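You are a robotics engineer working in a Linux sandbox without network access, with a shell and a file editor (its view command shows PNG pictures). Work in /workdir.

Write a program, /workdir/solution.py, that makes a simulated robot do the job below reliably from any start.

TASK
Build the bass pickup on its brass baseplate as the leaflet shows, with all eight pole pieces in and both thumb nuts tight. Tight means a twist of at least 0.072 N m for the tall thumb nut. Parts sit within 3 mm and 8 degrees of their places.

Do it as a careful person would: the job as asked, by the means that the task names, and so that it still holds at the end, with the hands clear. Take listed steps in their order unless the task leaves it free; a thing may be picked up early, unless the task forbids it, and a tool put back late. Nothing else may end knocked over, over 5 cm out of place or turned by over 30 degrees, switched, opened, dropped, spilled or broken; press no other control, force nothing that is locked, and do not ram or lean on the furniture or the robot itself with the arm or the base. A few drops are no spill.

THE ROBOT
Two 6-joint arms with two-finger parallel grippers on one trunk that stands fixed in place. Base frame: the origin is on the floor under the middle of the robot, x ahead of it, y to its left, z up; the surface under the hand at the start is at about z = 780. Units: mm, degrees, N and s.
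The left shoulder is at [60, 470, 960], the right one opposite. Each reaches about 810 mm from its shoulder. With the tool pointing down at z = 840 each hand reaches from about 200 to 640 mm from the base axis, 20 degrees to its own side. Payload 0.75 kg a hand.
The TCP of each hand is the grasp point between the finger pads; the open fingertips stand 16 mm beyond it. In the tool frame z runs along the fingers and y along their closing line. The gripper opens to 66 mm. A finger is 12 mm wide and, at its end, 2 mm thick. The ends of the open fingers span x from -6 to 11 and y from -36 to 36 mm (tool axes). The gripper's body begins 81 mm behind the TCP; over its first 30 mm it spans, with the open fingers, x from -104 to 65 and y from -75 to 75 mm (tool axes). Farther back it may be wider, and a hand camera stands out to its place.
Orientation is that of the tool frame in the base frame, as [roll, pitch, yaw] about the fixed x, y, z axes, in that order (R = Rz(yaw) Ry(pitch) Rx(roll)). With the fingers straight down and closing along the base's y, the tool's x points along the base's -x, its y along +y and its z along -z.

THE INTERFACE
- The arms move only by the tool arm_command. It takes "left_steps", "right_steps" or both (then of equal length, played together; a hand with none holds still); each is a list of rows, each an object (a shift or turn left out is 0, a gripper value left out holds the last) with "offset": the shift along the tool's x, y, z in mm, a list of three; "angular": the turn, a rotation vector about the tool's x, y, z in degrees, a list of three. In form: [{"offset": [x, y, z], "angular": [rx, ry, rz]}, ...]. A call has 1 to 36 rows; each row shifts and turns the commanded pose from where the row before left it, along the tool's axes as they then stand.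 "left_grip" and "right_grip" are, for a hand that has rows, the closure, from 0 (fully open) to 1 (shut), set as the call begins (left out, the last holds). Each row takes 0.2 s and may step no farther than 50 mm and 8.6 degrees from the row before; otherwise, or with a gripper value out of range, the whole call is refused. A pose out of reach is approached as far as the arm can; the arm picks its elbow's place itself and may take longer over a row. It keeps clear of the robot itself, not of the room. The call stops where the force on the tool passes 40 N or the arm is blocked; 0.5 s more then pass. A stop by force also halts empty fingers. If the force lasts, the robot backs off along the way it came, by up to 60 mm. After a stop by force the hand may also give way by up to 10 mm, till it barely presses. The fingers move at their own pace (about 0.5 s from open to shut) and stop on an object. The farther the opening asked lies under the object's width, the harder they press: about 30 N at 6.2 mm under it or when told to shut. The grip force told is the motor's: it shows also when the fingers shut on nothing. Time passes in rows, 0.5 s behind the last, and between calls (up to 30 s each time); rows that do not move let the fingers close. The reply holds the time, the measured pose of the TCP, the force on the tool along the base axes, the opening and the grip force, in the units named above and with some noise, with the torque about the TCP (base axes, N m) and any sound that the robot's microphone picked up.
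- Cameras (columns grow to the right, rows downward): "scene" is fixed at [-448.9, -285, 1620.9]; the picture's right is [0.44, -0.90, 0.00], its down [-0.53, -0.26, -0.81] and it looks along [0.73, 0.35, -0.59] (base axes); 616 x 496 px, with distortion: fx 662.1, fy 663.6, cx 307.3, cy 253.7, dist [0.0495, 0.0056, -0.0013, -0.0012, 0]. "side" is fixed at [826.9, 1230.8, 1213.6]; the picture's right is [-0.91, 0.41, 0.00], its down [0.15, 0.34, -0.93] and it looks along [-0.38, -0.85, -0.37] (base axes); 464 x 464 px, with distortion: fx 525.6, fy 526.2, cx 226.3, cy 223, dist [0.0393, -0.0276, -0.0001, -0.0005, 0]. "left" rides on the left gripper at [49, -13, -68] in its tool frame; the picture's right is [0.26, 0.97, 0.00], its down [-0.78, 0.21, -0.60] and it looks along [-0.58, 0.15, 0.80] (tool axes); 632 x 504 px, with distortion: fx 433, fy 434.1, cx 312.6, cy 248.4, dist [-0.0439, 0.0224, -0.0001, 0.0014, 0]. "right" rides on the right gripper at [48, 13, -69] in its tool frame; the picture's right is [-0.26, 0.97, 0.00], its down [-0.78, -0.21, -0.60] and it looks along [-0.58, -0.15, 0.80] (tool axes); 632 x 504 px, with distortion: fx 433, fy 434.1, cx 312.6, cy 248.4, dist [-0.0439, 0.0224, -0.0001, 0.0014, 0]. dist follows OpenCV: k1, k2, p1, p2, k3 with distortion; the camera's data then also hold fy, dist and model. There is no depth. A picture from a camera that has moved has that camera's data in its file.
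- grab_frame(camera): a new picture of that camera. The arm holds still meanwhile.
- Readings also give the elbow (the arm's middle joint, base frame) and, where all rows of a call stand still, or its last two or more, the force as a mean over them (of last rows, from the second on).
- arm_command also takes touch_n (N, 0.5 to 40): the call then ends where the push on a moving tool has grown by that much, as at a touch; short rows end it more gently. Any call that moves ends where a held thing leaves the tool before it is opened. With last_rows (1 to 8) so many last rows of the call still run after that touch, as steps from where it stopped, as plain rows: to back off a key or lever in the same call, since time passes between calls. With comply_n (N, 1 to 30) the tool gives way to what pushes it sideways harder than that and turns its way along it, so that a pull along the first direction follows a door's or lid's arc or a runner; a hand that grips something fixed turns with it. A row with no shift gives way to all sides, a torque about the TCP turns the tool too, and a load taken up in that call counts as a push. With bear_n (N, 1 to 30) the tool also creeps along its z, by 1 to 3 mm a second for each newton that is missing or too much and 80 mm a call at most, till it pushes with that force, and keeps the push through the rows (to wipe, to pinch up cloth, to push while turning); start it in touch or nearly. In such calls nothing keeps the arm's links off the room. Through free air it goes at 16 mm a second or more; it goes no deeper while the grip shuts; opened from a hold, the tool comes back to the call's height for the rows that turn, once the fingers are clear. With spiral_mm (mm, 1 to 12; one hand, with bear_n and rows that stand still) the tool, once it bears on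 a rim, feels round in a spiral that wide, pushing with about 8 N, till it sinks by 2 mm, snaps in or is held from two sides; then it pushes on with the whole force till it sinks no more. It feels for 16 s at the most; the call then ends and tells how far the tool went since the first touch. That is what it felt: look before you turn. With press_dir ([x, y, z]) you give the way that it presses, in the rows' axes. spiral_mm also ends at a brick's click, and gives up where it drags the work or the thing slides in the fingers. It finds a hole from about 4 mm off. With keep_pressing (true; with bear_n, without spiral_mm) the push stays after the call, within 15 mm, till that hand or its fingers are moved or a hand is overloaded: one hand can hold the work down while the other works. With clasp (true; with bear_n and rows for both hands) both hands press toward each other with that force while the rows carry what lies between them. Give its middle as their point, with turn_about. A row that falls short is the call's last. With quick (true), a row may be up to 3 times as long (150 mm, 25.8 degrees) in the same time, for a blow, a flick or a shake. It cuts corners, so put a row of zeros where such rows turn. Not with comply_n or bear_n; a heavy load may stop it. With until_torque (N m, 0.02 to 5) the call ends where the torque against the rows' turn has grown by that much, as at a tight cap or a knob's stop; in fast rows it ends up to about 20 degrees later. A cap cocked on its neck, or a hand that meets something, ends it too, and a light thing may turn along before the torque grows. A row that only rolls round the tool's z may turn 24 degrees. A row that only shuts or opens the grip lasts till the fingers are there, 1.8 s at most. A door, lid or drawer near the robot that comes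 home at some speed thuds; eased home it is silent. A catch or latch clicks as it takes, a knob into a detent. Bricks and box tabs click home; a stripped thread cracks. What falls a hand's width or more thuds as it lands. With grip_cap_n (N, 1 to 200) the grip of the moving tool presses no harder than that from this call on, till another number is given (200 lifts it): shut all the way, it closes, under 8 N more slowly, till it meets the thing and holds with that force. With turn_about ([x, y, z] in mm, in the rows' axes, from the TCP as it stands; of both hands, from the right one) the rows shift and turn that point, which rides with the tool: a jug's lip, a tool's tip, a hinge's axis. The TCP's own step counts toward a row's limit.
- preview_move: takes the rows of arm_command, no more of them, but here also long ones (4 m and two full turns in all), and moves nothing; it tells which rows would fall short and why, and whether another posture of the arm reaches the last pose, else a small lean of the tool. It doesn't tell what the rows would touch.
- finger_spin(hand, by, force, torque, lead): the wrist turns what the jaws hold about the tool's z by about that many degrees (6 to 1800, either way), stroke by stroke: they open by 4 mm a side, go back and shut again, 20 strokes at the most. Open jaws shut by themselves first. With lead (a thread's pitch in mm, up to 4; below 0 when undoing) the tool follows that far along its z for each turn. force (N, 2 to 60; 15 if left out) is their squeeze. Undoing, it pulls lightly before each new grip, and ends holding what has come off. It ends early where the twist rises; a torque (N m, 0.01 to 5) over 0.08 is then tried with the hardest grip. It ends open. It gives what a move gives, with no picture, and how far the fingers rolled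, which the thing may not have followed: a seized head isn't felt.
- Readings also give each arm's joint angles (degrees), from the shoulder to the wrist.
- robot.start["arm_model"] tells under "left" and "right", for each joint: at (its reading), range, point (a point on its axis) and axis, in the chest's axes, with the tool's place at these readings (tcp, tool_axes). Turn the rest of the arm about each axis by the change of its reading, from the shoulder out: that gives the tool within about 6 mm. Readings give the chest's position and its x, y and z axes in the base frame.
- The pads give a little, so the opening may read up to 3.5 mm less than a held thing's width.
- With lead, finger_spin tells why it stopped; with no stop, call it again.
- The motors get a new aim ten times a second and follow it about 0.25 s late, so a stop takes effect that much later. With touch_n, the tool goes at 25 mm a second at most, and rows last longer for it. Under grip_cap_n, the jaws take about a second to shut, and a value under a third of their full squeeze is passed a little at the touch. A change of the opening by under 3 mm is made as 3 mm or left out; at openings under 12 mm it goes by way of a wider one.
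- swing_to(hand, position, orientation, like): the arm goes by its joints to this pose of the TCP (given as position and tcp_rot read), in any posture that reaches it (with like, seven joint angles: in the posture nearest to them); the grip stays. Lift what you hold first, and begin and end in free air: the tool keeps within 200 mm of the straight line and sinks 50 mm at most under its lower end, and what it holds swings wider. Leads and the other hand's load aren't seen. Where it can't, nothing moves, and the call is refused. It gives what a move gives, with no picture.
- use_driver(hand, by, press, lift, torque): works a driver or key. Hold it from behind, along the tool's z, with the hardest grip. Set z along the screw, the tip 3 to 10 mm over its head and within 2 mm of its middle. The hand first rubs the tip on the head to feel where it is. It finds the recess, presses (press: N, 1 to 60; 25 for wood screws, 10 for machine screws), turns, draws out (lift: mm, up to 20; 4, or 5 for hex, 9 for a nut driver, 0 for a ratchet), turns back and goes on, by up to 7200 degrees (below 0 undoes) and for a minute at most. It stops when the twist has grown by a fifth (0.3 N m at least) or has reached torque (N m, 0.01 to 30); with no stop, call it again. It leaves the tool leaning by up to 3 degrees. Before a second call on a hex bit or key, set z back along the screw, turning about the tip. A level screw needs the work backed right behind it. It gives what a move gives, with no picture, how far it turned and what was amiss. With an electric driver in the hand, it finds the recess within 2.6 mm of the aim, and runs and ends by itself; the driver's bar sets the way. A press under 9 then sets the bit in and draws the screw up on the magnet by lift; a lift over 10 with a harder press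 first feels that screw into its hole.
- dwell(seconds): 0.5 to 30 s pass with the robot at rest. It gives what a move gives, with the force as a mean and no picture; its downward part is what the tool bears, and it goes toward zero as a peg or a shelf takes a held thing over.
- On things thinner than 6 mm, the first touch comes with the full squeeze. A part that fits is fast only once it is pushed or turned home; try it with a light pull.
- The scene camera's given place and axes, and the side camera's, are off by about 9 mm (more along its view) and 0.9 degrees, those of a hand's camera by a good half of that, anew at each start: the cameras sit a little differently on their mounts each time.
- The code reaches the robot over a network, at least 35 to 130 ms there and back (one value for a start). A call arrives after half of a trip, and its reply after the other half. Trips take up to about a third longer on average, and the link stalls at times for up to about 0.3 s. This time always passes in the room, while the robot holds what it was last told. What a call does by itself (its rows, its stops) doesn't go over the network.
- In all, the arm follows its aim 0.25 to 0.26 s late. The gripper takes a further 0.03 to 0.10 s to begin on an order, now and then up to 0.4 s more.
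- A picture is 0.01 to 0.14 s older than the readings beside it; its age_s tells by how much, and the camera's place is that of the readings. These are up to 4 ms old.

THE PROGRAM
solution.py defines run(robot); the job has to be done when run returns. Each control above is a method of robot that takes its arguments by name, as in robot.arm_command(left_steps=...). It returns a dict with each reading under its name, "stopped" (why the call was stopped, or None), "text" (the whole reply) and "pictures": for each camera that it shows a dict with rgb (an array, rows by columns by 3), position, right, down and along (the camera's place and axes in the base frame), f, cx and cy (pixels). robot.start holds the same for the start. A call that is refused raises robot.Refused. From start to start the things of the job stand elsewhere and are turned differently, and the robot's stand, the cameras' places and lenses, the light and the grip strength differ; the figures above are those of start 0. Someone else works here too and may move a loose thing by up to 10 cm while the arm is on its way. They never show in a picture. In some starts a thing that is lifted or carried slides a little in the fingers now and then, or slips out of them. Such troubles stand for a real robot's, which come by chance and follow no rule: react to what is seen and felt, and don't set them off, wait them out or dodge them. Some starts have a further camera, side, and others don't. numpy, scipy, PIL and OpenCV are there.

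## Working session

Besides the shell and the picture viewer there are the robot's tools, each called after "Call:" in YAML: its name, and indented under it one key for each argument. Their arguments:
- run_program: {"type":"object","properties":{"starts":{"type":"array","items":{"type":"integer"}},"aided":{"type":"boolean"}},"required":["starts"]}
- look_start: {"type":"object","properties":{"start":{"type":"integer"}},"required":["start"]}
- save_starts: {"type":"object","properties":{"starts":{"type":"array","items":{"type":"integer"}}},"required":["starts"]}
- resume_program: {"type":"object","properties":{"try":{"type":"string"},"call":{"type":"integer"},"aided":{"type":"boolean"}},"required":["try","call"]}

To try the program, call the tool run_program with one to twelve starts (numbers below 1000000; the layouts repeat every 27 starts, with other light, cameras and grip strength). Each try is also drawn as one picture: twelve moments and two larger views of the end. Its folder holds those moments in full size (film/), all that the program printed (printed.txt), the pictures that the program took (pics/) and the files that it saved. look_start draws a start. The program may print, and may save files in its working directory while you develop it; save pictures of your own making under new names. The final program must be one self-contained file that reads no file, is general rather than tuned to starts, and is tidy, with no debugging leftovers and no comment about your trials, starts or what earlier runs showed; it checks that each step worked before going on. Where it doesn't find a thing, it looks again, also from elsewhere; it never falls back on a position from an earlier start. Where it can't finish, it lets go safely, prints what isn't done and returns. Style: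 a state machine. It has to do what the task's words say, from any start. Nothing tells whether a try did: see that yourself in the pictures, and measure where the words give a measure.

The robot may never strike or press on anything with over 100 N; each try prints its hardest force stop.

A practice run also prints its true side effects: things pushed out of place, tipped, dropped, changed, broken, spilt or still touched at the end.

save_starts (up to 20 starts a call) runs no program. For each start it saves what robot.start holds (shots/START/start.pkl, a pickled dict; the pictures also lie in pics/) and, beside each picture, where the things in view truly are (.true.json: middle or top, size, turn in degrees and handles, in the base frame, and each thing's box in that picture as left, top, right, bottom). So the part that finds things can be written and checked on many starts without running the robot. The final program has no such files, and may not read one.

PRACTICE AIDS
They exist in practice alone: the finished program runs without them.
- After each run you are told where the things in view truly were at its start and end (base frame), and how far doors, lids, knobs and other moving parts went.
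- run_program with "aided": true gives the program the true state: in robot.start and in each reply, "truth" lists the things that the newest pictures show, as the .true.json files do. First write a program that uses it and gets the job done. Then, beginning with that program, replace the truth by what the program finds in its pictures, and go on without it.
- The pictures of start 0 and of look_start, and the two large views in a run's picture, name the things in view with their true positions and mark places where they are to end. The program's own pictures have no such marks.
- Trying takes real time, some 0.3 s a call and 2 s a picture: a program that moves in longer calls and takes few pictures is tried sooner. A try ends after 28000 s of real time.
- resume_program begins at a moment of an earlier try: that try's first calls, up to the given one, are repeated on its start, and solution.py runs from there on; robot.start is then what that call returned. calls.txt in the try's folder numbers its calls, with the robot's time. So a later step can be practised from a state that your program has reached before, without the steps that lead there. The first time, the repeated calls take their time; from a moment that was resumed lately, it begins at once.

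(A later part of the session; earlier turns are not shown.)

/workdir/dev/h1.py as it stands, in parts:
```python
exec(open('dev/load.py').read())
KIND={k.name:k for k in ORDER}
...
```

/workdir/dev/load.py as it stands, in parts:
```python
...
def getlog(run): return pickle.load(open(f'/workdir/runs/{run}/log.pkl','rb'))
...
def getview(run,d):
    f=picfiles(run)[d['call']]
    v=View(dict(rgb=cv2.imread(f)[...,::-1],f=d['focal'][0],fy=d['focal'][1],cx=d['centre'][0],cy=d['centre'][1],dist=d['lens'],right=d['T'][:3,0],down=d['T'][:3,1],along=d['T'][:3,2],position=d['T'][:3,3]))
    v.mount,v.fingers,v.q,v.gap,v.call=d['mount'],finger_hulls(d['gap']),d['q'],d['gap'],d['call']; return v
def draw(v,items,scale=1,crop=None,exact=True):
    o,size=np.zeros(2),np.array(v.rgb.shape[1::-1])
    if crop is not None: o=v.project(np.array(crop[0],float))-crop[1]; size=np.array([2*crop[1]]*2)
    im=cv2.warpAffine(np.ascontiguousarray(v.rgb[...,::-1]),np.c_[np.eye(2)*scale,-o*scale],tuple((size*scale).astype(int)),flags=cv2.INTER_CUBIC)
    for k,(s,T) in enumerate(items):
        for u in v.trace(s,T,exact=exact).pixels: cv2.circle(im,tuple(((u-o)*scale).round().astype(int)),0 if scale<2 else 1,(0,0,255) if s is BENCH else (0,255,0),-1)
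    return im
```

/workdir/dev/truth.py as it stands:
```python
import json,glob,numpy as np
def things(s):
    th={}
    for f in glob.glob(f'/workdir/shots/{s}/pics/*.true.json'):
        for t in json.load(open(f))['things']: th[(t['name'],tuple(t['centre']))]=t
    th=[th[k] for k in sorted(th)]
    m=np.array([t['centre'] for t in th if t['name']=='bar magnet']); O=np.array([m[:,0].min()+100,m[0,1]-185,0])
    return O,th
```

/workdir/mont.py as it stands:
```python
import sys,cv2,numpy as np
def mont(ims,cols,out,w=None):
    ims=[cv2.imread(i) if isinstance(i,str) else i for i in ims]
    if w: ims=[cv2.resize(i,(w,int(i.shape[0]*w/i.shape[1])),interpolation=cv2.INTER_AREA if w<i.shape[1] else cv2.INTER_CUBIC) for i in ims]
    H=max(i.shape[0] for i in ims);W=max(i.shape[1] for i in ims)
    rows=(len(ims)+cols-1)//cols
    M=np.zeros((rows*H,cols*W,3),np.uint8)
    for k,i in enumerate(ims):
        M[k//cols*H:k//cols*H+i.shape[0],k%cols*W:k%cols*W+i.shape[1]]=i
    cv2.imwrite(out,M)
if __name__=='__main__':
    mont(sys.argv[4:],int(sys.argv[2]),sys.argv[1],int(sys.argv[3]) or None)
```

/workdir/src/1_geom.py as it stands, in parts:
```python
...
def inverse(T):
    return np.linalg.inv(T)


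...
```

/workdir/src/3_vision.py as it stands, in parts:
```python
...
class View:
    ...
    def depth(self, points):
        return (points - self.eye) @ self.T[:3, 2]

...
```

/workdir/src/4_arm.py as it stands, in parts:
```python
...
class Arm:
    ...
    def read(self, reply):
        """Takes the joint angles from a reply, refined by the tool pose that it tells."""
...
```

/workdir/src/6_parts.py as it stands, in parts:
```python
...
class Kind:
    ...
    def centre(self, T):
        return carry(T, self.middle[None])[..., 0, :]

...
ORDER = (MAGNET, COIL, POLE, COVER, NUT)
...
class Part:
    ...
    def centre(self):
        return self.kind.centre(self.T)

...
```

```bash
cd /workdir; f() { grep -v " view \| move pace\|== \(choose\|take\|carry\|put\|release\|inspect\)\|plan 1\|WRONG" $1 | sed 's/left joints allow[^|]*|//; s/right joints allow[^|]*|//; s/array//g' | cut -c1-420; }; f runs/013_start5/log.txt | sed -n '/approach cover/,$p' | grep -v "^  \|^Traceback" | head -70
```

```text
[279] 384s == approach cover left seat 0 lean 24/24 open 64.0/64.0 drop 0.0
[282] 388s seen cover [  39.99 -185.08  804.67] [ 0.19  0.12 -0.02  0.01  0.01 -0.  ] 0.82/204
[286] 393s home [-1.07 -0.71 -0.66] [ 0.01 -0.28  0.02] 0.97
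[289] 396s take [ 0.13 -0.12 -0.16  0.09 -0.18  0.1 ] F[-8.8  9.9  2.2] gap 64.4 g 0.1
[292] 399s held cover [-0.88  0.2  -0.22 -0.02  0.03  0.15] 0.70/193 F[ 0.5  0.2 -5.5] gap 50.7 g 32.9
[294] 402s held cover [-0.03  0.11 -0.29 -0.07  0.3   0.03] 0.72/193 F[ 7.4 -5.8 -1.7] gap 50.7 g 32.4
[298] 407s home [0.92 0.01 0.66] [0.41 0.29 0.22] 0.85
[302] 412s home [-0.58  0.22 -0.73] [-0.18 -0.44  0.15] 0.85
[306] 416s home [0.99 0.09 0.52] [ 0.19  0.38 -0.17] 0.68
[307] 417s down 12.3 [ -1.11   2.44 -12.28   0.26   0.3   -0.19] F[0.8 1.  8.1] gap 50.7 g 33.0
[308] 418s down 12.3 [ -1.12   3.37 -12.28   0.48   0.35  -0.15] F[-0.9  3.1 11.5] gap 50.7 g 32.8
[309] 419s down 12.1 [ -1.63   3.59 -12.14   0.56   0.48  -0.1 ] F[-3.5  5.7 14.8] gap 50.7 g 32.9
[311] 436s arm_command {'bear_n': 6, 'spiral_mm': 3, 'press_dir': [0.421, -0.006, 0.907]} ->  the left tool went since the first touch: [1.0, 1.7, -0.7]
[311] 436s felt 11.5 [ -2.21   1.7  -11.53   0.48  -0.57   0.03] F[-7.6 -3.1  5. ] gap 50.7 g 32.8
[312] 436s held cover [-0.47 -0.09  0.2  -0.04 -0.13 -0.05] 0.13/195 F[-7.6 -3.1  5. ] gap 50.7 g 32.8
[313] 438s down 11.1 [ -2.42   2.59 -11.07   0.81  -0.41   0.03] F[-7.6 -1.1 19.2] gap 50.7 g 32.7
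[314] 442s arm_command {'bear_n': 6, 'spiral_mm': 2, 'press_dir': [0.423, 0.01, 0.906]} ->  the left tool went since the first touch: [-0.3, 3.7, -10.6] | stopped in row 2 (left hand): it sank and bears again, or is held from two sides; the commanded pose is now the measured one
[314] 442s felt 0.7 [-1.73 -1.87 -0.66 -0.71 -0.64 -0.45] F[-0.7  0.8  1.9] gap 50.7 g 33.6
[318] 445s seen cover [  0.     0.   806.75] [ 1.7   0.61  0.29 -0.04 -0.01  0.05] 0.75/186
[318] 445s plan 2 10.2
[318] 445s == approach thumb nut left seat None lean 40/50 open 30.0/30.0 drop 0.0
[321] 451s seen thumb nut [-92.49  75.97 801.1 ] [ 0.3   0.36 -0.01 -0.   -0.    1.23] 0.31/74
[325] 456s home [-0.6  -0.43  0.09] [ 0.16 -0.08  0.05] 0.44
[328] 459s take [-0.27 -0.06 -0.33  0.19 -0.31  0.2 ] F[ 6.2 -7.8 -3.7] gap 29.6 g 0.1
[331] 462s held thumb nut slid [ 0.11  0.22  1.5   0.09  3.7  -0.09] 0.87/30 F[-1.   0.6 -5.8] gap 16.0 g 33.2
[333] 467s held thumb nut [ 0.08  0.22  0.05 -0.04  0.05  0.06] 0.63/30 F[-3.9 10.2  1.6] gap 16.0 g 33.2
[337] 472s home [ 0.54 -0.14  0.69] [-0.99 -0.    0.08] 0.71
[338] 473s down 0.9 [ 0.46 -0.95 -0.88 -1.18 -0.04  0.07] F[-4.   8.7  5.3] gap 16.0 g 32.7
[339] 474s down 0.8 [ 0.4  -0.89 -0.81 -1.17 -0.04  0.08] F[-5.5 10.3  6.9] gap 16.0 g 33.1
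[340] 476s down 0.9 [ 0.23 -0.85 -0.86 -1.21  0.04  0.16] F[-6.9 13.5  9.4] gap 16.0 g 32.6
[341] 476s down 0.7 [-0.02 -0.67 -0.75 -1.52  0.06  0.1 ] F[-7.  14.7 14.2] gap 16.0 g 33.4
[342] 478s down 0.8 [-0.23 -0.49 -0.77 -1.5   0.09  0.07] F[-6.4 10.2 12.7] gap 16.0 g 32.0
[343] 479s down 0.8 [-0.41 -0.36 -0.81 -1.5   0.16  0.15] F[-3.9  2.9 14.9] gap 16.0 g 32.9
[344] 480s down 0.8 [-0.53 -0.24 -0.82 -1.44  0.32  0.07] F[-4.8  5.9 16.5] gap 16.0 g 32.9
[345] 481s down 0.6 [-0.71 -0.12 -0.65 -1.35  0.49 -0.05] F[-5.4  7.6 20.4] gap 16.0 g 32.8
[346] 482s down 0.8 [-0.8   0.17 -0.75 -1.43  0.57 -0.12] F[-6.7 12.5 23.4] gap 16.0 g 33.0
[350] 485s seen thumb nut [-100.   10.  803.] [ 1.47  2.22  0.01  0.   -0.   -0.72] 0.73/78
[350] 485s == approach thumb nut left seat 0 lean 0/0 open 30.0/30.0 drop 11.0
[352] 490s seen thumb nut [-98.53  12.22 803.01] [-0.54 -1.43  0.   -0.   -0.   -0.  ] 0.08/62
[356] 495s home [ 0.5  -1.38  0.01] [-0.09  0.01  0.25] 1.38
[360] 499s home [ 0.07  0.79 -1.19] [-0.18 -0.25 -0.17] 1.43
[363] 502s take [-0.23  0.56 -0.35  0.09 -0.07 -0.05] F[ 1.7 -1.2  2.9] gap 29.6 g 0.1
[366] 505s held thumb nut slid [-2.7   0.17 -0.81  0.11  0.73  0.03] 0.76/21 F[-1.   0.3 -6.9] gap 16.0 g 32.7
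[368] 508s held thumb nut [-0.09  0.06 -0.01  0.11 -0.03  0.01] 0.76/21 F[-8.1  9.9 -1.2] gap 16.0 g 33.5
[372] 513s home [ 0.81  0.21 -0.57] [-0.   -0.12  0.21] 0.61
[376] 517s home [-1.27 -0.65  2.17] [-0.46 -0.28  0.08] 2.26
[380] 522s home [-0.6  -0.27 -0.01] [ 0.41  0.1  -0.08] 0.27
[381] 523s down 6.3 [-0.7   0.15 -6.3   0.41  0.04  0.01] F[ 2.  -3.2  4.3] gap 16.0 g 33.0
[381] 523s == screw
[382] 523s held thumb nut [ 0.19 -0.16  0.29  0.01 -0.29  0.01] 0.71/21 F[ 2.  -3.2  4.3] gap 16.0 g 33.0
[382] 523s nuts [(([  5., -64., 815.]), -118.0, 0)] height 6.2
[383] 530s finger_spin {'hand': 'left', 'by': 90, 'lead': 0.8, 'torque': 0.11} -> fingers rolled: 90.0 | strokes: 2
[384] 530s nuts [(([  5., -64., 815.]), 152.0, 0)] pinch [  1.05 -63.42 817.53] q6 88 F[ 0.4 -2.5  3. ] gap 25.7 g 0.1
[385] 610s finger_spin {'hand': 'left', 'by': 180, 'lead': 0.8, 'torque': 0.11} -> fingers rolled: 61.0 | strokes: 3 | stopped: the grip shut on nothing
[386] 610s nuts [(([  4., -59., 814.]), 110.0, 0)] pinch [  3.86 -71.2  826.78] q6 173 F[-4.   4.7  1.6] gap 0.0 g 25.5
[387] 612s finger_spin {'hand': 'left', 'by': 360, 'lead': 0.8, 'torque': 0.11} -> fingers rolled: 0.0 | strokes: 0 | stopped: the jaws are shut, and hold nothing
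[388] 612s nuts [(([  4., -59., 814.]), 110.0, 0)] pinch [  3.74 -71.31 826.91] q6 173 F[-4.6  6.1 -0.4] gap 0.0 g 26.0
[389] 614s finger_spin {'hand': 'left', 'by': 720, 'lead': 0.8, 'torque': 0.11} -> fingers rolled: 0.0 | strokes: 0 | stopped: the jaws are shut, and hold nothing
[390] 614s nuts [(([  4., -59., 814.]), 110.0, 0)] pinch [  3.75 -71.16 826.83] q6 173 F[-4.6  5.4  0. ] gap 0.0 g 25.9
[391] 617s finger_spin {'hand': 'left', 'by': 1080, 'lead': 0.8, 'torque': 0.11} -> fingers rolled: 0.0 | strokes: 0 | stopped: the jaws are shut, and hold nothing
[392] 617s nuts [(([  4., -59., 814.]), 110.0, 0)] pinch [  3.77 -71.14 826.78] q6 173 F[-3.4  4.8  0.5] gap 0.0 g 26.0
[393] 619s finger_spin {'hand': 'left', 'by': 1800, 'lead': 0.8, 'torque': 0.11} -> fingers rolled: 0.0 | strokes: 0 | stopped: the jaws are shut, and hold nothing
[394] 619s nuts [(([  4., -59., 814.]), 110.0, 0)] pinch [  3.78 -71.2  826.75] q6 173 F[-3.4  3.3  0.6] gap 0.0 g 26.2
[395] 622s finger_spin {'hand': 'left', 'by': 1800, 'lead': 0.8, 'torque': 0.11} -> fingers rolled: 0.0 | strokes: 0 | stopped: the jaws are shut, and hold nothing
[396] 622s nuts [(([  4., -59., 814.]), 110.0, 0)] pinch [  3.54 -71.35 826.81] q6 173 F[-3.5  4.4  0.1] gap 0.0 g 26.1
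[398] 624s seen thumb nut [  0. -64. 809.] [-0.16  0.68 -0.01  0.    0.    0.04] 0.40/58
[398] 624s plan 3 18.7
[398] 624s == approach thumb nut right seat None lean 38/53 open 30.0/30.0 drop 0.0
[398] 624s Traceback (most recent call last):
<run_path>.Setback: the left arm cannot reach its goal
```

```bash
cd /workdir; cat > dev/f.sh <<'E'
#!/bin/bash
grep -v " view \| move pace\|== \(choose\|take\|carry\|put\|release\|inspect\)\|plan 1\|WRONG" $1 | sed 's/left joints allow[^|]*|//; s/right joints allow[^|]*|//; s/array//g; s/  */ /g' | cut -c1-${2:-330}
E
chmod +x dev/f.sh; for s in 1 3 4 13; do echo START $s; dev/f.sh runs/013_start$s/log.txt | grep "nuts\|finger_spin\|spiral\|thumb nut.*seat [01]" | awk '/shut, and hold/{skip=1;next} skip{skip=0;next} {print}' | sed "s/{'hand': //; s/'lead': 0.8, 'torque': 0.11//" | sed -n '/thumb nut/,$p' | head -34; done
```

```text
START 1
[54] 116s == approach thumb nut right seat 0 lean 0/0 open 30.0/30.0 drop 11.0
[83] 148s nuts [(([ 0., -53., 816.]), 119.0, 1)] height 6.3
[84] 155s finger_spin 'right', 'by': 90, } -> fingers rolled: 90.0 | strokes: 2
[85] 155s nuts [(([ 0., -53., 815.]), 29.0, 0)] pinch [ -1.84 -61.76 816.61] q6 95 F[3.3 4.3 0.7] gap 26.0 g 0.0
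[86] 202s finger_spin 'right', 'by': 180, } -> fingers rolled: 180.0 | strokes: 5
[87] 202s nuts [(([ 0., -54., 814.]), -155.0, 0)] pinch [ -3.54 -61.03 816.67] q6 102 F[2.8 3.8 0.3] gap 46.2 g 0.0
[88] 268s finger_spin 'right', 'by': 360, } -> fingers rolled: 360.0 | strokes: 9
[89] 268s nuts [(([ -1., -55., 813.]), -157.0, 0)] pinch [ -2.06 -60.88 815.56] q6 124 F[3.2 3.1 0.4] gap 27.2 g 0.0
[90] 332s finger_spin 'right', 'by': 720, } -> fingers rolled: 472.0 | strokes: 8
[91] 332s nuts [(([ 0., -55., 812.]), 105.0, 0)] pinch [ 1.17 -59.74 818.1 ] q6 161 F[-2.2 -2.2 0.4] gap 27.5 g 0.1
[92] 400s finger_spin 'right', 'by': 1080, } -> fingers rolled: 369.0 | strokes: 7
[93] 400s nuts [(([ -1., -54., 811.]), 87.0, 0)] pinch [ -0.01 -59.74 815.11] q6 152 F[-0.4 0. 1. ] gap 47.2 g 0.0
[94] 470s finger_spin 'right', 'by': 1800, } -> fingers rolled: 326.0 | strokes: 6
[95] 470s nuts [(([ 0., -54., 811.]), 119.0, 0)] pinch [ 0.25 -61.42 813.97] q6 151 F[2.6 2.2 2.1] gap 48.0 g 0.1
[96] 535s finger_spin 'right', 'by': 1800, } -> fingers rolled: 351.0 | strokes: 6
[97] 535s nuts [(([ -1., -55., 810.]), 139.0, 0)] pinch [ -0.85 -61.97 815.23] q6 149 F[-5. -4.4 0.8] gap 48.0 g 0.1
[131] 582s == approach thumb nut left seat 1 lean 0/0 open 30.0/30.0 drop 11.0
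[169] 625s nuts [(([ 0., 73., 815.]), -92.0, 0), (([ -1., -55., 810.]), 139.0, 0)] height 5.7
[170] 632s finger_spin 'left', 'by': 90, } -> fingers rolled: 90.0 | strokes: 2
[171] 632s nuts [(([ 1., 73., 815.]), -163.0, 0), (([ -1., -55., 810.]), 139.0, 0)] pinch [ 1.78 62.22 817.89] q6 86 F[ 1.3 -2.8 1.3] gap 28.0 g 0.1
[172] 670s finger_spin 'left', 'by': 180, } -> fingers rolled: 111.0 | strokes: 4 | stopped: the arm has no room for the strokes
[173] 670s nuts [(([ 0., 74., 814.]), 86.0, 0), (([ 1., -54., 810.]), 139.0, 0)] pinch [ 3.87 62.19 819.04] q6 155 F[ 3.5 -3.3 0.9] gap 16.0 g 12.3
[174] 696s finger_spin 'left', 'by': 360, } -> fingers rolled: 360.0 | strokes: 3
[175] 696s nuts [(([ 1., 74., 814.]), 85.0, 0), (([ 0., -54., 810.]), 139.0, 0)] pinch [ 5.23 61.74 821.21] q6 155 F[-0.2 0. 1.2] gap 26.0 g 0.0
[176] 762s finger_spin 'left', 'by': 720, } -> fingers rolled: 480.0 | strokes: 6
[177] 762s nuts [(([ 0., 74., 812.]), -34.0, 0), (([ 0., -54., 810.]), 139.0, 0)] pinch [ 2.6 62.08 818.15] q6 154 F[ 3.2 -4. 0.1] gap 66.0 g 0.0
[178] 839s finger_spin 'left', 'by': 1080, } -> fingers rolled: 422.0 | strokes: 5
[179] 839s nuts [(([ 1., 74., 812.]), -88.0, 0), (([ 0., -54., 810.]), 139.0, 0)] pinch [ 5.49 63.59 816.81] q6 161 F[ 3.2 -3.9 0.4] gap 66.0 g 0.1
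[180] 909s finger_spin 'left', 'by': 1800, } -> fingers rolled: 524.0 | strokes: 7
[181] 909s nuts [(([ 0., 74., 810.]), 122.0, 0), (([ -1., -54., 810.]), 139.0, 0)] pinch [ 3.35 61.49 817.75] q6 158 F[-3.8 2.7 -0.7] gap 48.0 g 0.1
[182] 951s finger_spin 'left', 'by': 1800, } -> fingers rolled: 222.0 | strokes: 4 | stopped: the twist at the wrist rose to the torque asked for
[183] 951s nuts [(([ 1., 73., 810.]), -92.0, 0), (([ 0., -55., 810.]), 139.0, 0)] pinch [ -0.74 69.73 815.97] q6 32 F[-0.2 -0.2 0.2] gap 46.5 g 0.0
START 3
[104] 189s == approach thumb nut right seat 0 lean 0/0 open 30.0/30.0 drop 11.0
[125] 212s nuts [(([ 9., -64., 817.]), -60.0, 0)] height 7.5
[126] 219s finger_spin 'right', 'by': 90, , 'force': 25} -> head pan, tilt: [-5.3, 58.8] | fingers rolled: 90.0 | strokes: 2
[127] 219s nuts [(([ 9., -63., 815.]), -151.0, 0)] pinch [ -1.18 -63.87 816.23] q6 85 F[5.2 2.6 4.2] gap 25.8 g 0.0
[128] 258s finger_spin 'right', 'by': 180, , 'force': 25} -> head pan, tilt: [-5.3, 58.8] | fingers rolled: 180.0 | strokes: 5
[129] 258s nuts [(([ 10., -63., 814.]), 28.0, 0)] pinch [ -2.65 -60.71 821.28] q6 83 F[-6.8 -6.1 0. ] gap 26.0 g 0.0
[130] 298s finger_spin 'right', 'by': 360, , 'force': 25} -> head pan, tilt: [-5.3, 58.8] | fingers rolled: 251.0 | strokes: 3 | stopped: the grip shut on nothing
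[131] 298s nuts [(([ 10., -64., 814.]), 142.0, 0)] pinch [ 0.71 -59.22 825.94] q6 111 F[-1.7 -2.5 1.2] gap 0.0 g 18.4
[189] 363s == approach thumb nut right seat 1 lean 12/12 open 30.0/30.0 drop 11.0
[223] 400s nuts [(([ 11., 64., 817.]), 75.0, 1), (([ 10., -64., 814.]), 142.0, 0)] height 7.6
[224] 408s finger_spin 'right', 'by': 90, , 'force': 25} -> head pan, tilt: [-5.3, 58.8] | fingers rolled: 90.0 | strokes: 2
[225] 408s nuts [(([ 10., 64., 815.]), -19.0, 0), (([ 10., -64., 814.]), 142.0, 0)] pinch [ 0.33 66.47 817.54] q6 95 F[2.1 2. 3.1] gap 26.2 g 0.1
[226] 434s finger_spin 'right', 'by': 180, , 'force': 25} -> head pan, tilt: [-5.3, 58.8] | fingers rolled: 63.0 | strokes: 4 | stopped: the arm has no room for the strokes
[227] 434s nuts [(([ 11., 64., 814.]), -82.0, 0), (([ 10., -64., 814.]), 142.0, 0)] pinch [ 1.45 65.32 817.76] q6 175 F[5.8 7.5 1.3] gap 16.8 g 23.5
[228] 485s finger_spin 'right', 'by': 360, , 'force': 25} -> head pan, tilt: [-5.3, 58.8] | stopped: the force on the tool changed by as much as was asked; the commanded pose is now the measured one | fingers rolled: 2.0 | strokes: 2
[229] 485s nuts [(([ 11., 63., 814.]), -84.0, 0), (([ 10., -65., 814.]), 142.0, 0)] pinch [ -6.15 62.14 824.81] q6 118 F[ 0.9 1.3 -2.1] gap 66.0 g 0.2
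[230] 487s finger_spin 'right', 'by': 720, , 'force': 25} -> head pan, tilt: [-5.3, 58.8] | stops so far: 1, the hardest at 40 N | stopped: the force on the tool passed its limit at 40 N (the readings are from after the stop); the commanded pose is now the measured one | fingers rolled: 0.0 | 
[231] 487s nuts [(([ 11., 64., 814.]), -119.0, 0), (([ 9., -64., 814.]), 141.0, 0)] pinch [ -5.71 62.3 827.54] q6 119 F[ 0.1 -0.4 0.8] gap 3.9 g 0.0
START 4
[90] 162s == approach thumb nut left seat 0 lean 0/0 open 30.0/30.0 drop 11.0
[111] 184s nuts [(([ -6., -69., 815.]), -74.0, 0)] height 5.6
[112] 191s finger_spin 'left', 'by': 90, } -> fingers rolled: 90.0 | strokes: 2
[113] 191s nuts [(([ -5., -69., 815.]), -163.0, 0)] pinch [ 0.09 -63.73 816.45] q6 89 F[-2.6 0.4 3.5] gap 25.8 g 0.2
[114] 214s finger_spin 'left', 'by': 180, } -> fingers rolled: 180.0 | strokes: 3
[115] 214s nuts [(([ -6., -68., 814.]), 18.0, 0)] pinch [ 0.6 -63.2 818.53] q6 88 F[ 5. -9.6 0.6] gap 25.8 g 0.1
[116] 264s finger_spin 'left', 'by': 360, } -> fingers rolled: 360.0 | strokes: 5
[117] 264s nuts [(([ -6., -69., 813.]), 11.0, 0)] pinch [ 2.96 -62.03 822.93] q6 95 F[ 0.5 -2.2 -0.1] gap 46.0 g 0.0
[118] 310s finger_spin 'left', 'by': 720, } -> fingers rolled: 276.0 | strokes: 5 | stopped: the arm has no room for the strokes
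[119] 310s nuts [(([ -5., -69., 813.]), 126.0, 0)] pinch [ 2.85 -65.52 821.89] q6 158 F[-5.1 5.4 0.3] gap 16.0 g 15.0
[120] 373s finger_spin 'left', 'by': 1080, } -> fingers rolled: 143.0 | strokes: 4 | stopped: the grip shut on nothing
[121] 373s nuts [(([ -6., -68., 813.]), -1.0, 0)] pinch [ 4.63 -71.74 824.56] q6 175 F[-2.9 4.3 1.3] gap 0.0 g 23.0
[174] 440s == approach thumb nut left seat 1 lean 0/0 open 30.0/30.0 drop 11.0
[194] 461s nuts [(([ -6., -69., 813.]), -1.0, 0), (([ -6., 59., 815.]), -15.0, 0)] height 6.2
[195] 468s finger_spin 'left', 'by': 90, } -> fingers rolled: 90.0 | strokes: 2
[196] 468s nuts [(([ -6., -69., 813.]), -1.0, 0), (([ -5., 59., 815.]), -105.0, 0)] pinch [ 0.87 65.78 817.41] q6 89 F[-0.3 0. 2.2] gap 26.2 g 0.2
[197] 523s finger_spin 'left', 'by': 180, } -> fingers rolled: 60.0 | strokes: 1 | stopped: the grip shut on nothing
[198] 523s nuts [(([ -5., -70., 813.]), -1.0, 0), (([ -4., 58., 814.]), -164.0, 0)] pinch [ -0.09 90.67 798.34] q6 73 F[-0.9 -0.1 -0.4] gap 0.0 g 23.9
START 13
[369] 550s == approach thumb nut right seat 0 lean 0/0 open 30.0/30.0 drop 11.0
[390] 574s nuts [] height 5.6
[391] 581s finger_spin 'right', 'by': 90, } -> fingers rolled: 90.0 | strokes: 2
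[392] 581s nuts [] pinch [ 0.93 -63.17 817.41] q6 93 F[ 0.1 -0.3 4.8] gap 25.6 g 0.1
[393] 623s finger_spin 'right', 'by': 180, } -> fingers rolled: 140.0 | strokes: 5 | stopped: the arm has no room for the strokes
[394] 623s nuts [] pinch [ -0.55 -65.45 815.31] q6 175 F[-2.6 -0.7 0.7] gap 16.3 g 16.0
[395] 659s finger_spin 'right', 'by': 360, } -> stopped: the force on the tool changed by as much as was asked; the commanded pose is now the measured one | fingers rolled: 0.0 | strokes: 0
[396] 659s nuts [] pinch [ -3.92 -63.62 820.81] q6 83 F[-1.5 -1.7 1.9] gap 65.9 g 0.1
[397] 741s finger_spin 'right', 'by': 720, } -> fingers rolled: 389.0 | strokes: 5
[398] 741s nuts [] pinch [ 0.18 -64.37 821.17] q6 153 F[ 1. 1.5 -0.3] gap 65.9 g 0.0
[399] 827s finger_spin 'right', 'by': 1080, } -> fingers rolled: 540.0 | strokes: 6
[400] 827s nuts [] pinch [ 7.92 -63.92 818.33] q6 161 F[-3.4 -6.2 1.3] gap 65.9 g 0.0
[401] 900s finger_spin 'right', 'by': 1800, } -> fingers rolled: 80.0 | strokes: 3
[402] 900s nuts [] pinch [ -0.83 -55.5 818.8 ] q6 150 F[-0.6 -1.4 -1.3] gap 65.9 g 0.1
[403] 991s finger_spin 'right', 'by': 1800, } -> fingers rolled: 152.0 | strokes: 4
[404] 991s nuts [] pinch [ -2.24 -73.58 817.29] q6 80 F[ -6.2 -10. 4.5] gap 63.7 g 0.2
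[437] 1028s == approach thumb nut right seat 1 lean 12/12 open 30.0/30.0 drop 11.0
```

```bash
cd /workdir; for s in 14 15; do echo START $s; grep -v " move pace\|== \(choose\|take\|carry\|put\|release\|inspect\)\|plan 1\|WRONG" runs/013_start$s/log.txt | sed 's/left joints allow[^|]*|//; s/right joints allow[^|]*|//; s/array//g; s/  */ /g' | cut -c1-250 | sed -n '/approach cover/,/approach thumb/p' | head -42; done
```

```text
START 14
[31] 63s == approach cover left seat 0 lean 16/16 open 64.0/64.0 drop 0.0
[34] 92s view left ok=True share=0.90 trim=[ 0.23 -0.13 0.12 -0.02 -0.04 0.05]
[34] 92s seen cover [ 39.99 -185. 804.67] [ 0.06 0.06 -0.08 -0. -0.01 -0.06] 0.81/220
[38] 97s home [1.26 0.26 2.09] [0.6 0.63 0.12] 2.11
[42] 101s home [0.85 0.15 0.61] [-0.3 -0.18 0.08] 0.63
[45] 104s take [ 0.96 0.13 0.65 -0.53 -0.4 0.15] F[-10.2 11.5 2.1] gap 66.0 g 0.1
[48] 107s view left ok=True share=1.00 trim=[ 0.03 -0.03 0.31 -0. -0.01 0.01]
[48] 107s held cover [ 0.39 0.12 0.79 0.33 -0.24 -0.2 ] 0.55/200 F[ 1.7 -2.9 -5.3] gap 50.4 g 33.2
[50] 113s view left ok=True share=1.00 trim=[-0.08 0.05 0.11 -0.01 -0. -0.02]
[50] 113s held cover [ 0.16 -0.14 -0.08 -0.29 0.02 -0.13] 0.64/201 F[-0.4 -0.1 2.8] gap 50.4 g 32.7
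[54] 118s home [-0.48 0.08 -0.63] [-0.26 -0.18 0.12] 0.74
[58] 122s home [-0.77 -0.28 -1.46] [-0.29 -0.31 0.08] 1.56
[62] 126s home [-0.15 -0.28 0.05] [0.27 0.27 0.11] 0.37
[63] 127s down 10.4 [ -0.01 0.98 -10.38 0.34 0.22 0.26] F[ 1.7 -0.5 3.6] gap 50.4 g 33.3
[64] 128s down 3.8 [ 0.29 0.77 -3.81 0.4 0.23 0.28] F[ 1.7 -1.2 2.8] gap 50.4 g 32.6
[65] 129s down 0.6 [ 0.05 0.93 -0.63 0.4 0.29 0.15] F[ 1.7 -1.2 4.4] gap 50.4 g 32.8
[66] 130s down 0.5 [-0.15 0.95 -0.55 0.39 0.45 0.07] F[ 3. -2. 8.5] gap 50.4 g 32.8
[67] 130s view left ok=True share=1.00 trim=[-0.06 -0.04 0.07 -0. -0. 0.02]
[70] 133s view left ok=True share=0.99 trim=[ 0.01 -0.1 0.15 -0.01 -0.03 -0.03]
[70] 133s seen cover [ 0. 0. 806.75] [ 0.18 -1.22 0.13 -0.01 -0.01 -0.06] 0.68/217
[70] 133s == approach thumb nut left seat 0 lean 0/0 open 30.0/30.0 drop 11.0
START 15
[30] 58s == approach cover left seat 0 lean 16/16 open 64.0/64.0 drop 0.0
[33] 88s view left ok=True share=0.95 trim=[ 0.06 -0.03 -0.11 -0.04 0.02 0.04]
[33] 88s seen cover [ 40.02 -184.99 804.53] [ 0.07 0.09 -0.1 0. -0.01 -0.23] 0.64/213
[37] 93s home [-0.61 -0.07 -0.42] [ 0.06 -0.12 -0.15] 0.43
[40] 96s take [ 0.17 -0.39 0.26 0.13 0.03 -0.21] F[-7.4 7.9 3. ] gap 66.0 g 0.0
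[43] 99s view left ok=True share=1.00 trim=[ 0.04 -0.08 0.44 -0.02 0.02 0.01]
[43] 99s held cover [ 0.11 0.18 0.4 -0.17 -0.29 -0.08] 0.60/196 F[ 1.6 -1.2 -4.6] gap 50.8 g 29.2
[45] 105s view left ok=True share=1.00 trim=[-0.29 0.3 -0.66 0.11 0.08 0. ]
[45] 105s held cover [ 0.1 -0.08 0.05 -0.35 -0.02 -0.05] 0.68/195 F[-3.1 2.2 1.3] gap 50.8 g 28.9
[49] 110s home [ 0.39 -0.72 -0.73] [-0.05 -0.1 0.14] 1.19
[53] 114s home [-1.17 0.3 -0.67] [-0.34 0.01 0.06] 0.77
[57] 119s home [-0.92 -0.65 -0.2 ] [-0.06 -0.28 -0.13] 0.8
[58] 120s down 12.6 [ 0.08 0.95 -12.57 0.03 -0.24 -0.19] F[-4.8 4.9 3.3] gap 50.8 g 29.4
[59] 121s down 9.3 [ 0.03 0.54 -9.32 -0.08 -0.34 -0.26] F[-4. 4.2 2.5] gap 50.8 g 29.2
[60] 122s down 4.3 [-0.92 1.01 -4.34 0.07 -0.26 -0.04] F[-1.3 1.3 4. ] gap 50.8 g 28.5
[61] 123s down -0.1 [-1.04 1.09 0.07 0.13 -0.12 -0.07] F[1.1 0.4 7.3] gap 50.8 g 29.6
[62] 123s view left ok=True share=0.98 trim=[-0.08 0.04 0.08 -0. 0. -0.01]
[65] 127s view left ok=True share=0.99 trim=[ 0.21 -0.26 0.47 -0.06 -0.1 0.03]
[65] 127s seen cover [ 0. 0. 806.75] [ 1.01 -1.5 0.16 -0.03 0.01 -0.18] 0.61/210
[65] 127s plan 2 11.8
[65] 127s == approach thumb nut right seat None lean 41/50 open 30.0/30.0 drop 0.0
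```

```bash
cd /workdir; for s in 12 ; do echo START $s; dev/f.sh runs/013_start$s/log.txt 200 | sed -n '/approach thumb/,$p' | awk '/shut, and hold/{skip=1;next} skip{skip=0;next} {print}' | head -90; done
```

```text
START 12
[297] 439s == approach thumb nut right seat None lean 47/44 open 30.0/30.0 drop 0.0
[300] 444s seen thumb nut [-110.24 -296.79 789.17] [-1.61 0.03 -0.06 0. -0. -0.4 ] 0.76/63
[304] 448s home [ 0.28 -0.05 0.59] [ 0.13 0.09 -0.09] 0.59
[307] 451s take [-0.13 -0.42 -0.89 -0.23 0.66 -0.12] F[ 5.6 3.1 -1.3] gap 29.5 g 0.1
[310] 453s held thumb nut [-0.24 -0.18 -0.22 0.12 0.01 0.15] 0.88/43 F[ 4.7 3.9 -5.4] gap 16.6 g 31.0
[312] 458s held thumb nut [-0.42 -0.2 0.93 -0.06 -0.06 -0.05] 0.84/43 F[-3.9 -2.9 3. ] gap 16.6 g 30.7
[316] 463s home [0.76 0.16 0.28] [ 0.3 -0.03 -0.06] 0.33
[317] 464s down 0.4 [-0.73 -0.79 -0.4 -0.04 0.14 -0.08] F[-2.9 -4.4 2.7] gap 16.6 g 30.8
[321] 467s seen thumb nut [ 20. -210. 803.] [ 0.41 0.73 -0.02 0. 0. -0.06] 0.53/62
[321] 467s no plan pole piece
[321] 467s == approach thumb nut right seat 0 lean 6/6 open 30.0/30.0 drop 11.0
[323] 471s seen thumb nut [ 20.41 -209.27 802.98] [-0.14 0.84 -0.02 -0. 0. -0.23] 0.29/63
[327] 475s home [-1.62 -0.39 1.86] [ 0.43 -0.28 -0.31] 1.9
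[331] 480s home [-0.65 -0.39 1.19] [-0.08 0.06 0.33] 1.25
[334] 483s take [ 2.02 1.22 1.75 0.3 -0.32 0.31] F[-7.1 -6.1 2.5] gap 30.2 g 0.0
[337] 485s held thumb nut slid [-2.73 -0.4 1.44 0.06 0.9 0.01] 0.94/32 F[ 0.1 -0.4 -5.5] gap 15.8 g 30.5
[339] 488s held thumb nut [-0.04 0.07 0.06 -0.09 0.18 0. ] 0.88/32 F[-10.2 -14.2 -1.1] gap 15.8 g 31.0
[343] 492s home [-2.53 0.32 1.79] [ 0.83 -0.42 -0.2 ] 1.82
[347] 496s home [-1.28 -0.5 1.05] [-0.27 0.04 0.17] 1.16
[351] 501s home [-2.74 -0.28 1.78] [ 0.21 -0.14 0.1 ] 1.8
[355] 505s home [-2.2 -0.72 2.01] [-0.04 0.23 0.03] 2.14
[356] 506s down 8.9 [ 1.55 0.59 -8.93 -0.14 0.31 -0.03] F[-0.9 -1.7 3.1] gap 15.8 g 30.7
[357] 507s down 8.6 [ 1.33 0.34 -8.6 -0.2 0.35 -0.02] F[-3.5 -5.2 5.7] gap 15.8 g 30.6
[358] 508s down 8.5 [ 1.2 0.1 -8.53 -0.21 0.35 -0.03] F[-5.1 -7.1 7.2] gap 15.8 g 30.4
[359] 509s down 8.6 [ 0.33 -1.09 -8.59 -0.55 0.55 0.03] F[0.9 1.7 8.7] gap 15.8 g 30.6
[359] 509s == screw
[360] 509s held thumb nut [ 0.15 0.01 -0.19 0.07 0.19 -0.01] 0.91/32 F[0.9 1.7 8.7] gap 15.8 g 30.6
[360] 509s nuts [(([ -7., -70., 819.]), -101.0, 2)] height 8.6
[361] 516s finger_spin {'hand': 'right', 'by': 90, 'lead': 0.8, 'torque': 0.11, 'force': 25} -> fingers rolled: 90.0 | strokes: 2
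[362] 516s nuts [(([ 13., -74., 806.]), -78.0, 104)] pinch [ -2.15 -63.95 817.59] q6 85 F[0.5 0.7 3.2] gap 25.9 g 0.0
[376] 532s seen thumb nut [ 0. -64. 809.] [ 0.95 -0.82 0. -0. 0. -0.06] 0.14/63
[376] 532s no plan pole piece
[376] 532s plan 3 17.4
[376] 532s == approach thumb nut left seat None lean 34/35 open 30.0/30.0 drop 0.0
[380] 542s seen thumb nut [-91.33 249.26 801.08] [-0.02 0.63 -0.01 0. 0. -2.25] 0.46/98
[384] 546s home [ 0.42 -0.29 0.16] [-0.2 0.04 0.34] 0.33
[387] 549s take [ 0.06 0.62 0.39 -0.18 0.05 0.27] F[ 2.2 -1.4 3. ] gap 29.9 g 0.0
[390] 552s held thumb nut [-0.56 0.25 1.04 0.05 0.1 -0. ] 0.79/56 F[ 1. -0.3 -5.5] gap 15.8 g 31.1
[392] 558s held thumb nut [-0.27 0.17 0.39 -0.03 -0.05 0.08] 0.79/56 F[-5.2 9.7 0.6] gap 15.8 g 31.4
[396] 563s home [-1.45 -0.08 -0.46] [-0.37 0.16 0.36] 0.46
[397] 564s down -0.7 [-0.52 -0.29 0.63 -0.51 0.09 0.3 ] F[-4.6 9.2 2. ] gap 15.8 g 30.8
[401] 566s seen thumb nut [ 10. -190. 801.08] [-0.25 0.39 -0.05 -0. -0.01 -1.35] 0.66/100
[401] 566s no plan pole piece
[401] 566s plan 2 11.1
[401] 566s == approach thumb nut right seat None lean 40/50 open 30.0/30.0 drop 0.0
[404] 576s seen thumb nut [ 9.63 -189.83 801.03] [ 0.11 -0.03 -0.02 0. 0. -0.63] 0.64/76
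[408] 580s home [ 0.66 -0.64 0.72] [-0.04 -0. -0.29] 0.97
[411] 584s take [-1.47 -0.54 -2.9 -0.39 0.63 -0.28] F[ 9.7 4.9 -2. ] gap 29.9 g 0.1
[414] 586s held thumb nut slid [ 0.06 -0.05 0.62 -0.06 0.44 0.07] 0.75/51 F[ 0.4 -0.8 -6.6] gap 15.8 g 30.9
[416] 592s held thumb nut [ 0.23 0.03 -0.38 0.09 -0.32 -0.12] 0.75/51 F[ -6.8 -11.9 2.1] gap 15.8 g 31.3
[420] 596s home [ 0.52 -0.83 0.12] [-0.1 0.01 0.14] 0.84
[421] 597s down 2.5 [-0.9 -0.56 -2.48 -0.32 -0.1 0.29] F[ -5.8 -11.8 5.8] gap 15.8 g 31.4
[422] 598s down 2.3 [-1.3 -1.29 -2.34 -0.6 -0.02 0.34] F[ -5.3 -10.5 7.2] gap 15.8 g 31.1
[423] 599s down 2.3 [-1.79 -2.2 -2.29 -0.78 0.1 0.23] F[-4.4 -9.4 7.6] gap 15.8 g 30.8
[424] 600s down 2.1 [-2.25 -2.99 -2.09 -1. 0.1 0.28] F[-2.5 -5.5 7.5] gap 15.8 g 30.4
[425] 601s down 2.1 [-2.44 -3.25 -2.13 -1.1 0.04 0.38] F[ -5.9 -13.9 10.9] gap 15.8 g 30.6
[426] 602s down 2.1 [-2.6 -3.86 -2.15 -1.34 0.09 0.39] F[ -6.1 -11.6 11.2] gap 15.8 g 30.9
[427] 619s arm_command {'bear_n': 6, 'spiral_mm': 2, 'press_dir': [0.786, 0.001, 0.618]} -> the right tool went since the first touch: [0.5, -0.6, -2.7]
[427] 619s felt -0.3 [-3.8 -3.81 0.28 -2.19 0.59 2.32] F[-0.1 -0.5 11.6] gap 15.8 g 31.1
[431] 623s seen thumb nut [-100. 130. 803.] [ 0.54 3.9 -0. -0. 0. -0.11] 0.62/60
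[431] 623s no plan pole piece
[431] 623s == approach thumb nut left seat 1 lean 0/0 open 30.0/30.0 drop 11.0
[435] 633s seen thumb nut [-99.46 133.9 803. ] [ 3.19 -0.68 -0.02 0. -0. 0.35] 0.56/63
[439] 637s home [ 0.22 0.05 -1.26] [-0.69 -0.44 0.45] 1.26
[443] 642s home [-0.12 -0.28 -2.09] [-0.28 -0.35 -0.14] 2.1
[446] 644s take [-2.42 2.89 -1.52 0.3 0.16 -0.17] F[ 0.8 -1.1 3.1] gap 29.9 g 0.0
[448] 648s arm_command {} -> stopped in row 5 (left hand): the held thing left the tool; the commanded pose is now the measured one
[449] 648s held thumb nut [ 0.21 -0.11 0.09 0.18 0.07 -0.03] 0.14/42 F[ 2.2 -3.3 0.4] gap 0.0 g 24.7
[452] 650s held thumb nut [ 0.04 -0.1 0.14 -0.04 -0.06 -0.02] 0.10/42 F[-6.9 6.1 -0.1] gap 0.0 g 24.7
[456] 655s home [-0.33 0.29 -0.57] [-0.05 -0.1 0.08] 0.64
[460] 659s home [-0.45 -0.27 -0.81] [-0.1 0.12 0.07] 0.86
[464] 663s home [ 0.45 -0.4 0.04] [ 0.18 -0.1 0.13] 0.4
[465] 664s down 5.8 [ 0.67 -0.05 -5.77 0.19 -0.1 0.13] F[ 1.3 -0.8 3.8] gap 0.0 g 24.6
[465] 664s == screw
[466] 664s held thumb nut [-0.02 0.41 -0.13 0.09 -0.06 0.08] 0.14/42 F[ 1.3 -0.8 3.8] gap 0.0 g 24.6
[466] 664s nuts [(([ 13., -74., 806.]), -78.0, 103)] height 5.8
[482] 681s seen thumb nut [ 0. 64. 809.] [ 0.87 -0.12 0. 0. -0. 0.36] 0.21/58
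[482] 681s no plan pole piece
```

```bash
cd /workdir; cat > dev/h2.py <<'E'
exec(open('dev/load.py').read())
KIND={k.name:k for k in ORDER}
ims=[]
for a in sys.argv[1:]:
    run,cs=a.split(':'); run=run.replace('s','_start')
    V={e[1]:e[2] for e in getlog(run) if e[0]=='view'}; H={e[1]:e for e in getlog(run) if e[0] in('held','seen')}
    for c in map(int,cs.split(',')):
        v=getview(run,V[c]); e=H[c]; k=KIND[e[2].replace(' slid','')]
        T=v.T@inverse(v.mount)@e[4] if e[0]=='held' else e[4]
        r=int(1.5*k.radius*v.focal[0]/v.depth(k.centre(T)))+4
        ims+=[draw(v,[],150/r,(k.centre(T),r))[:298,:298],draw(v,[(k.shape,T)],150/r,(k.centre(T),r))[:298,:298]]
mont(ims,6,'v/a.png',298)
E
OPENBLAS_NUM_THREADS=1 python dev/h2.py 013s12:300,321,323,337,380,431,435 013s5:321,350,352,366,382
```

```text
(no output)
```

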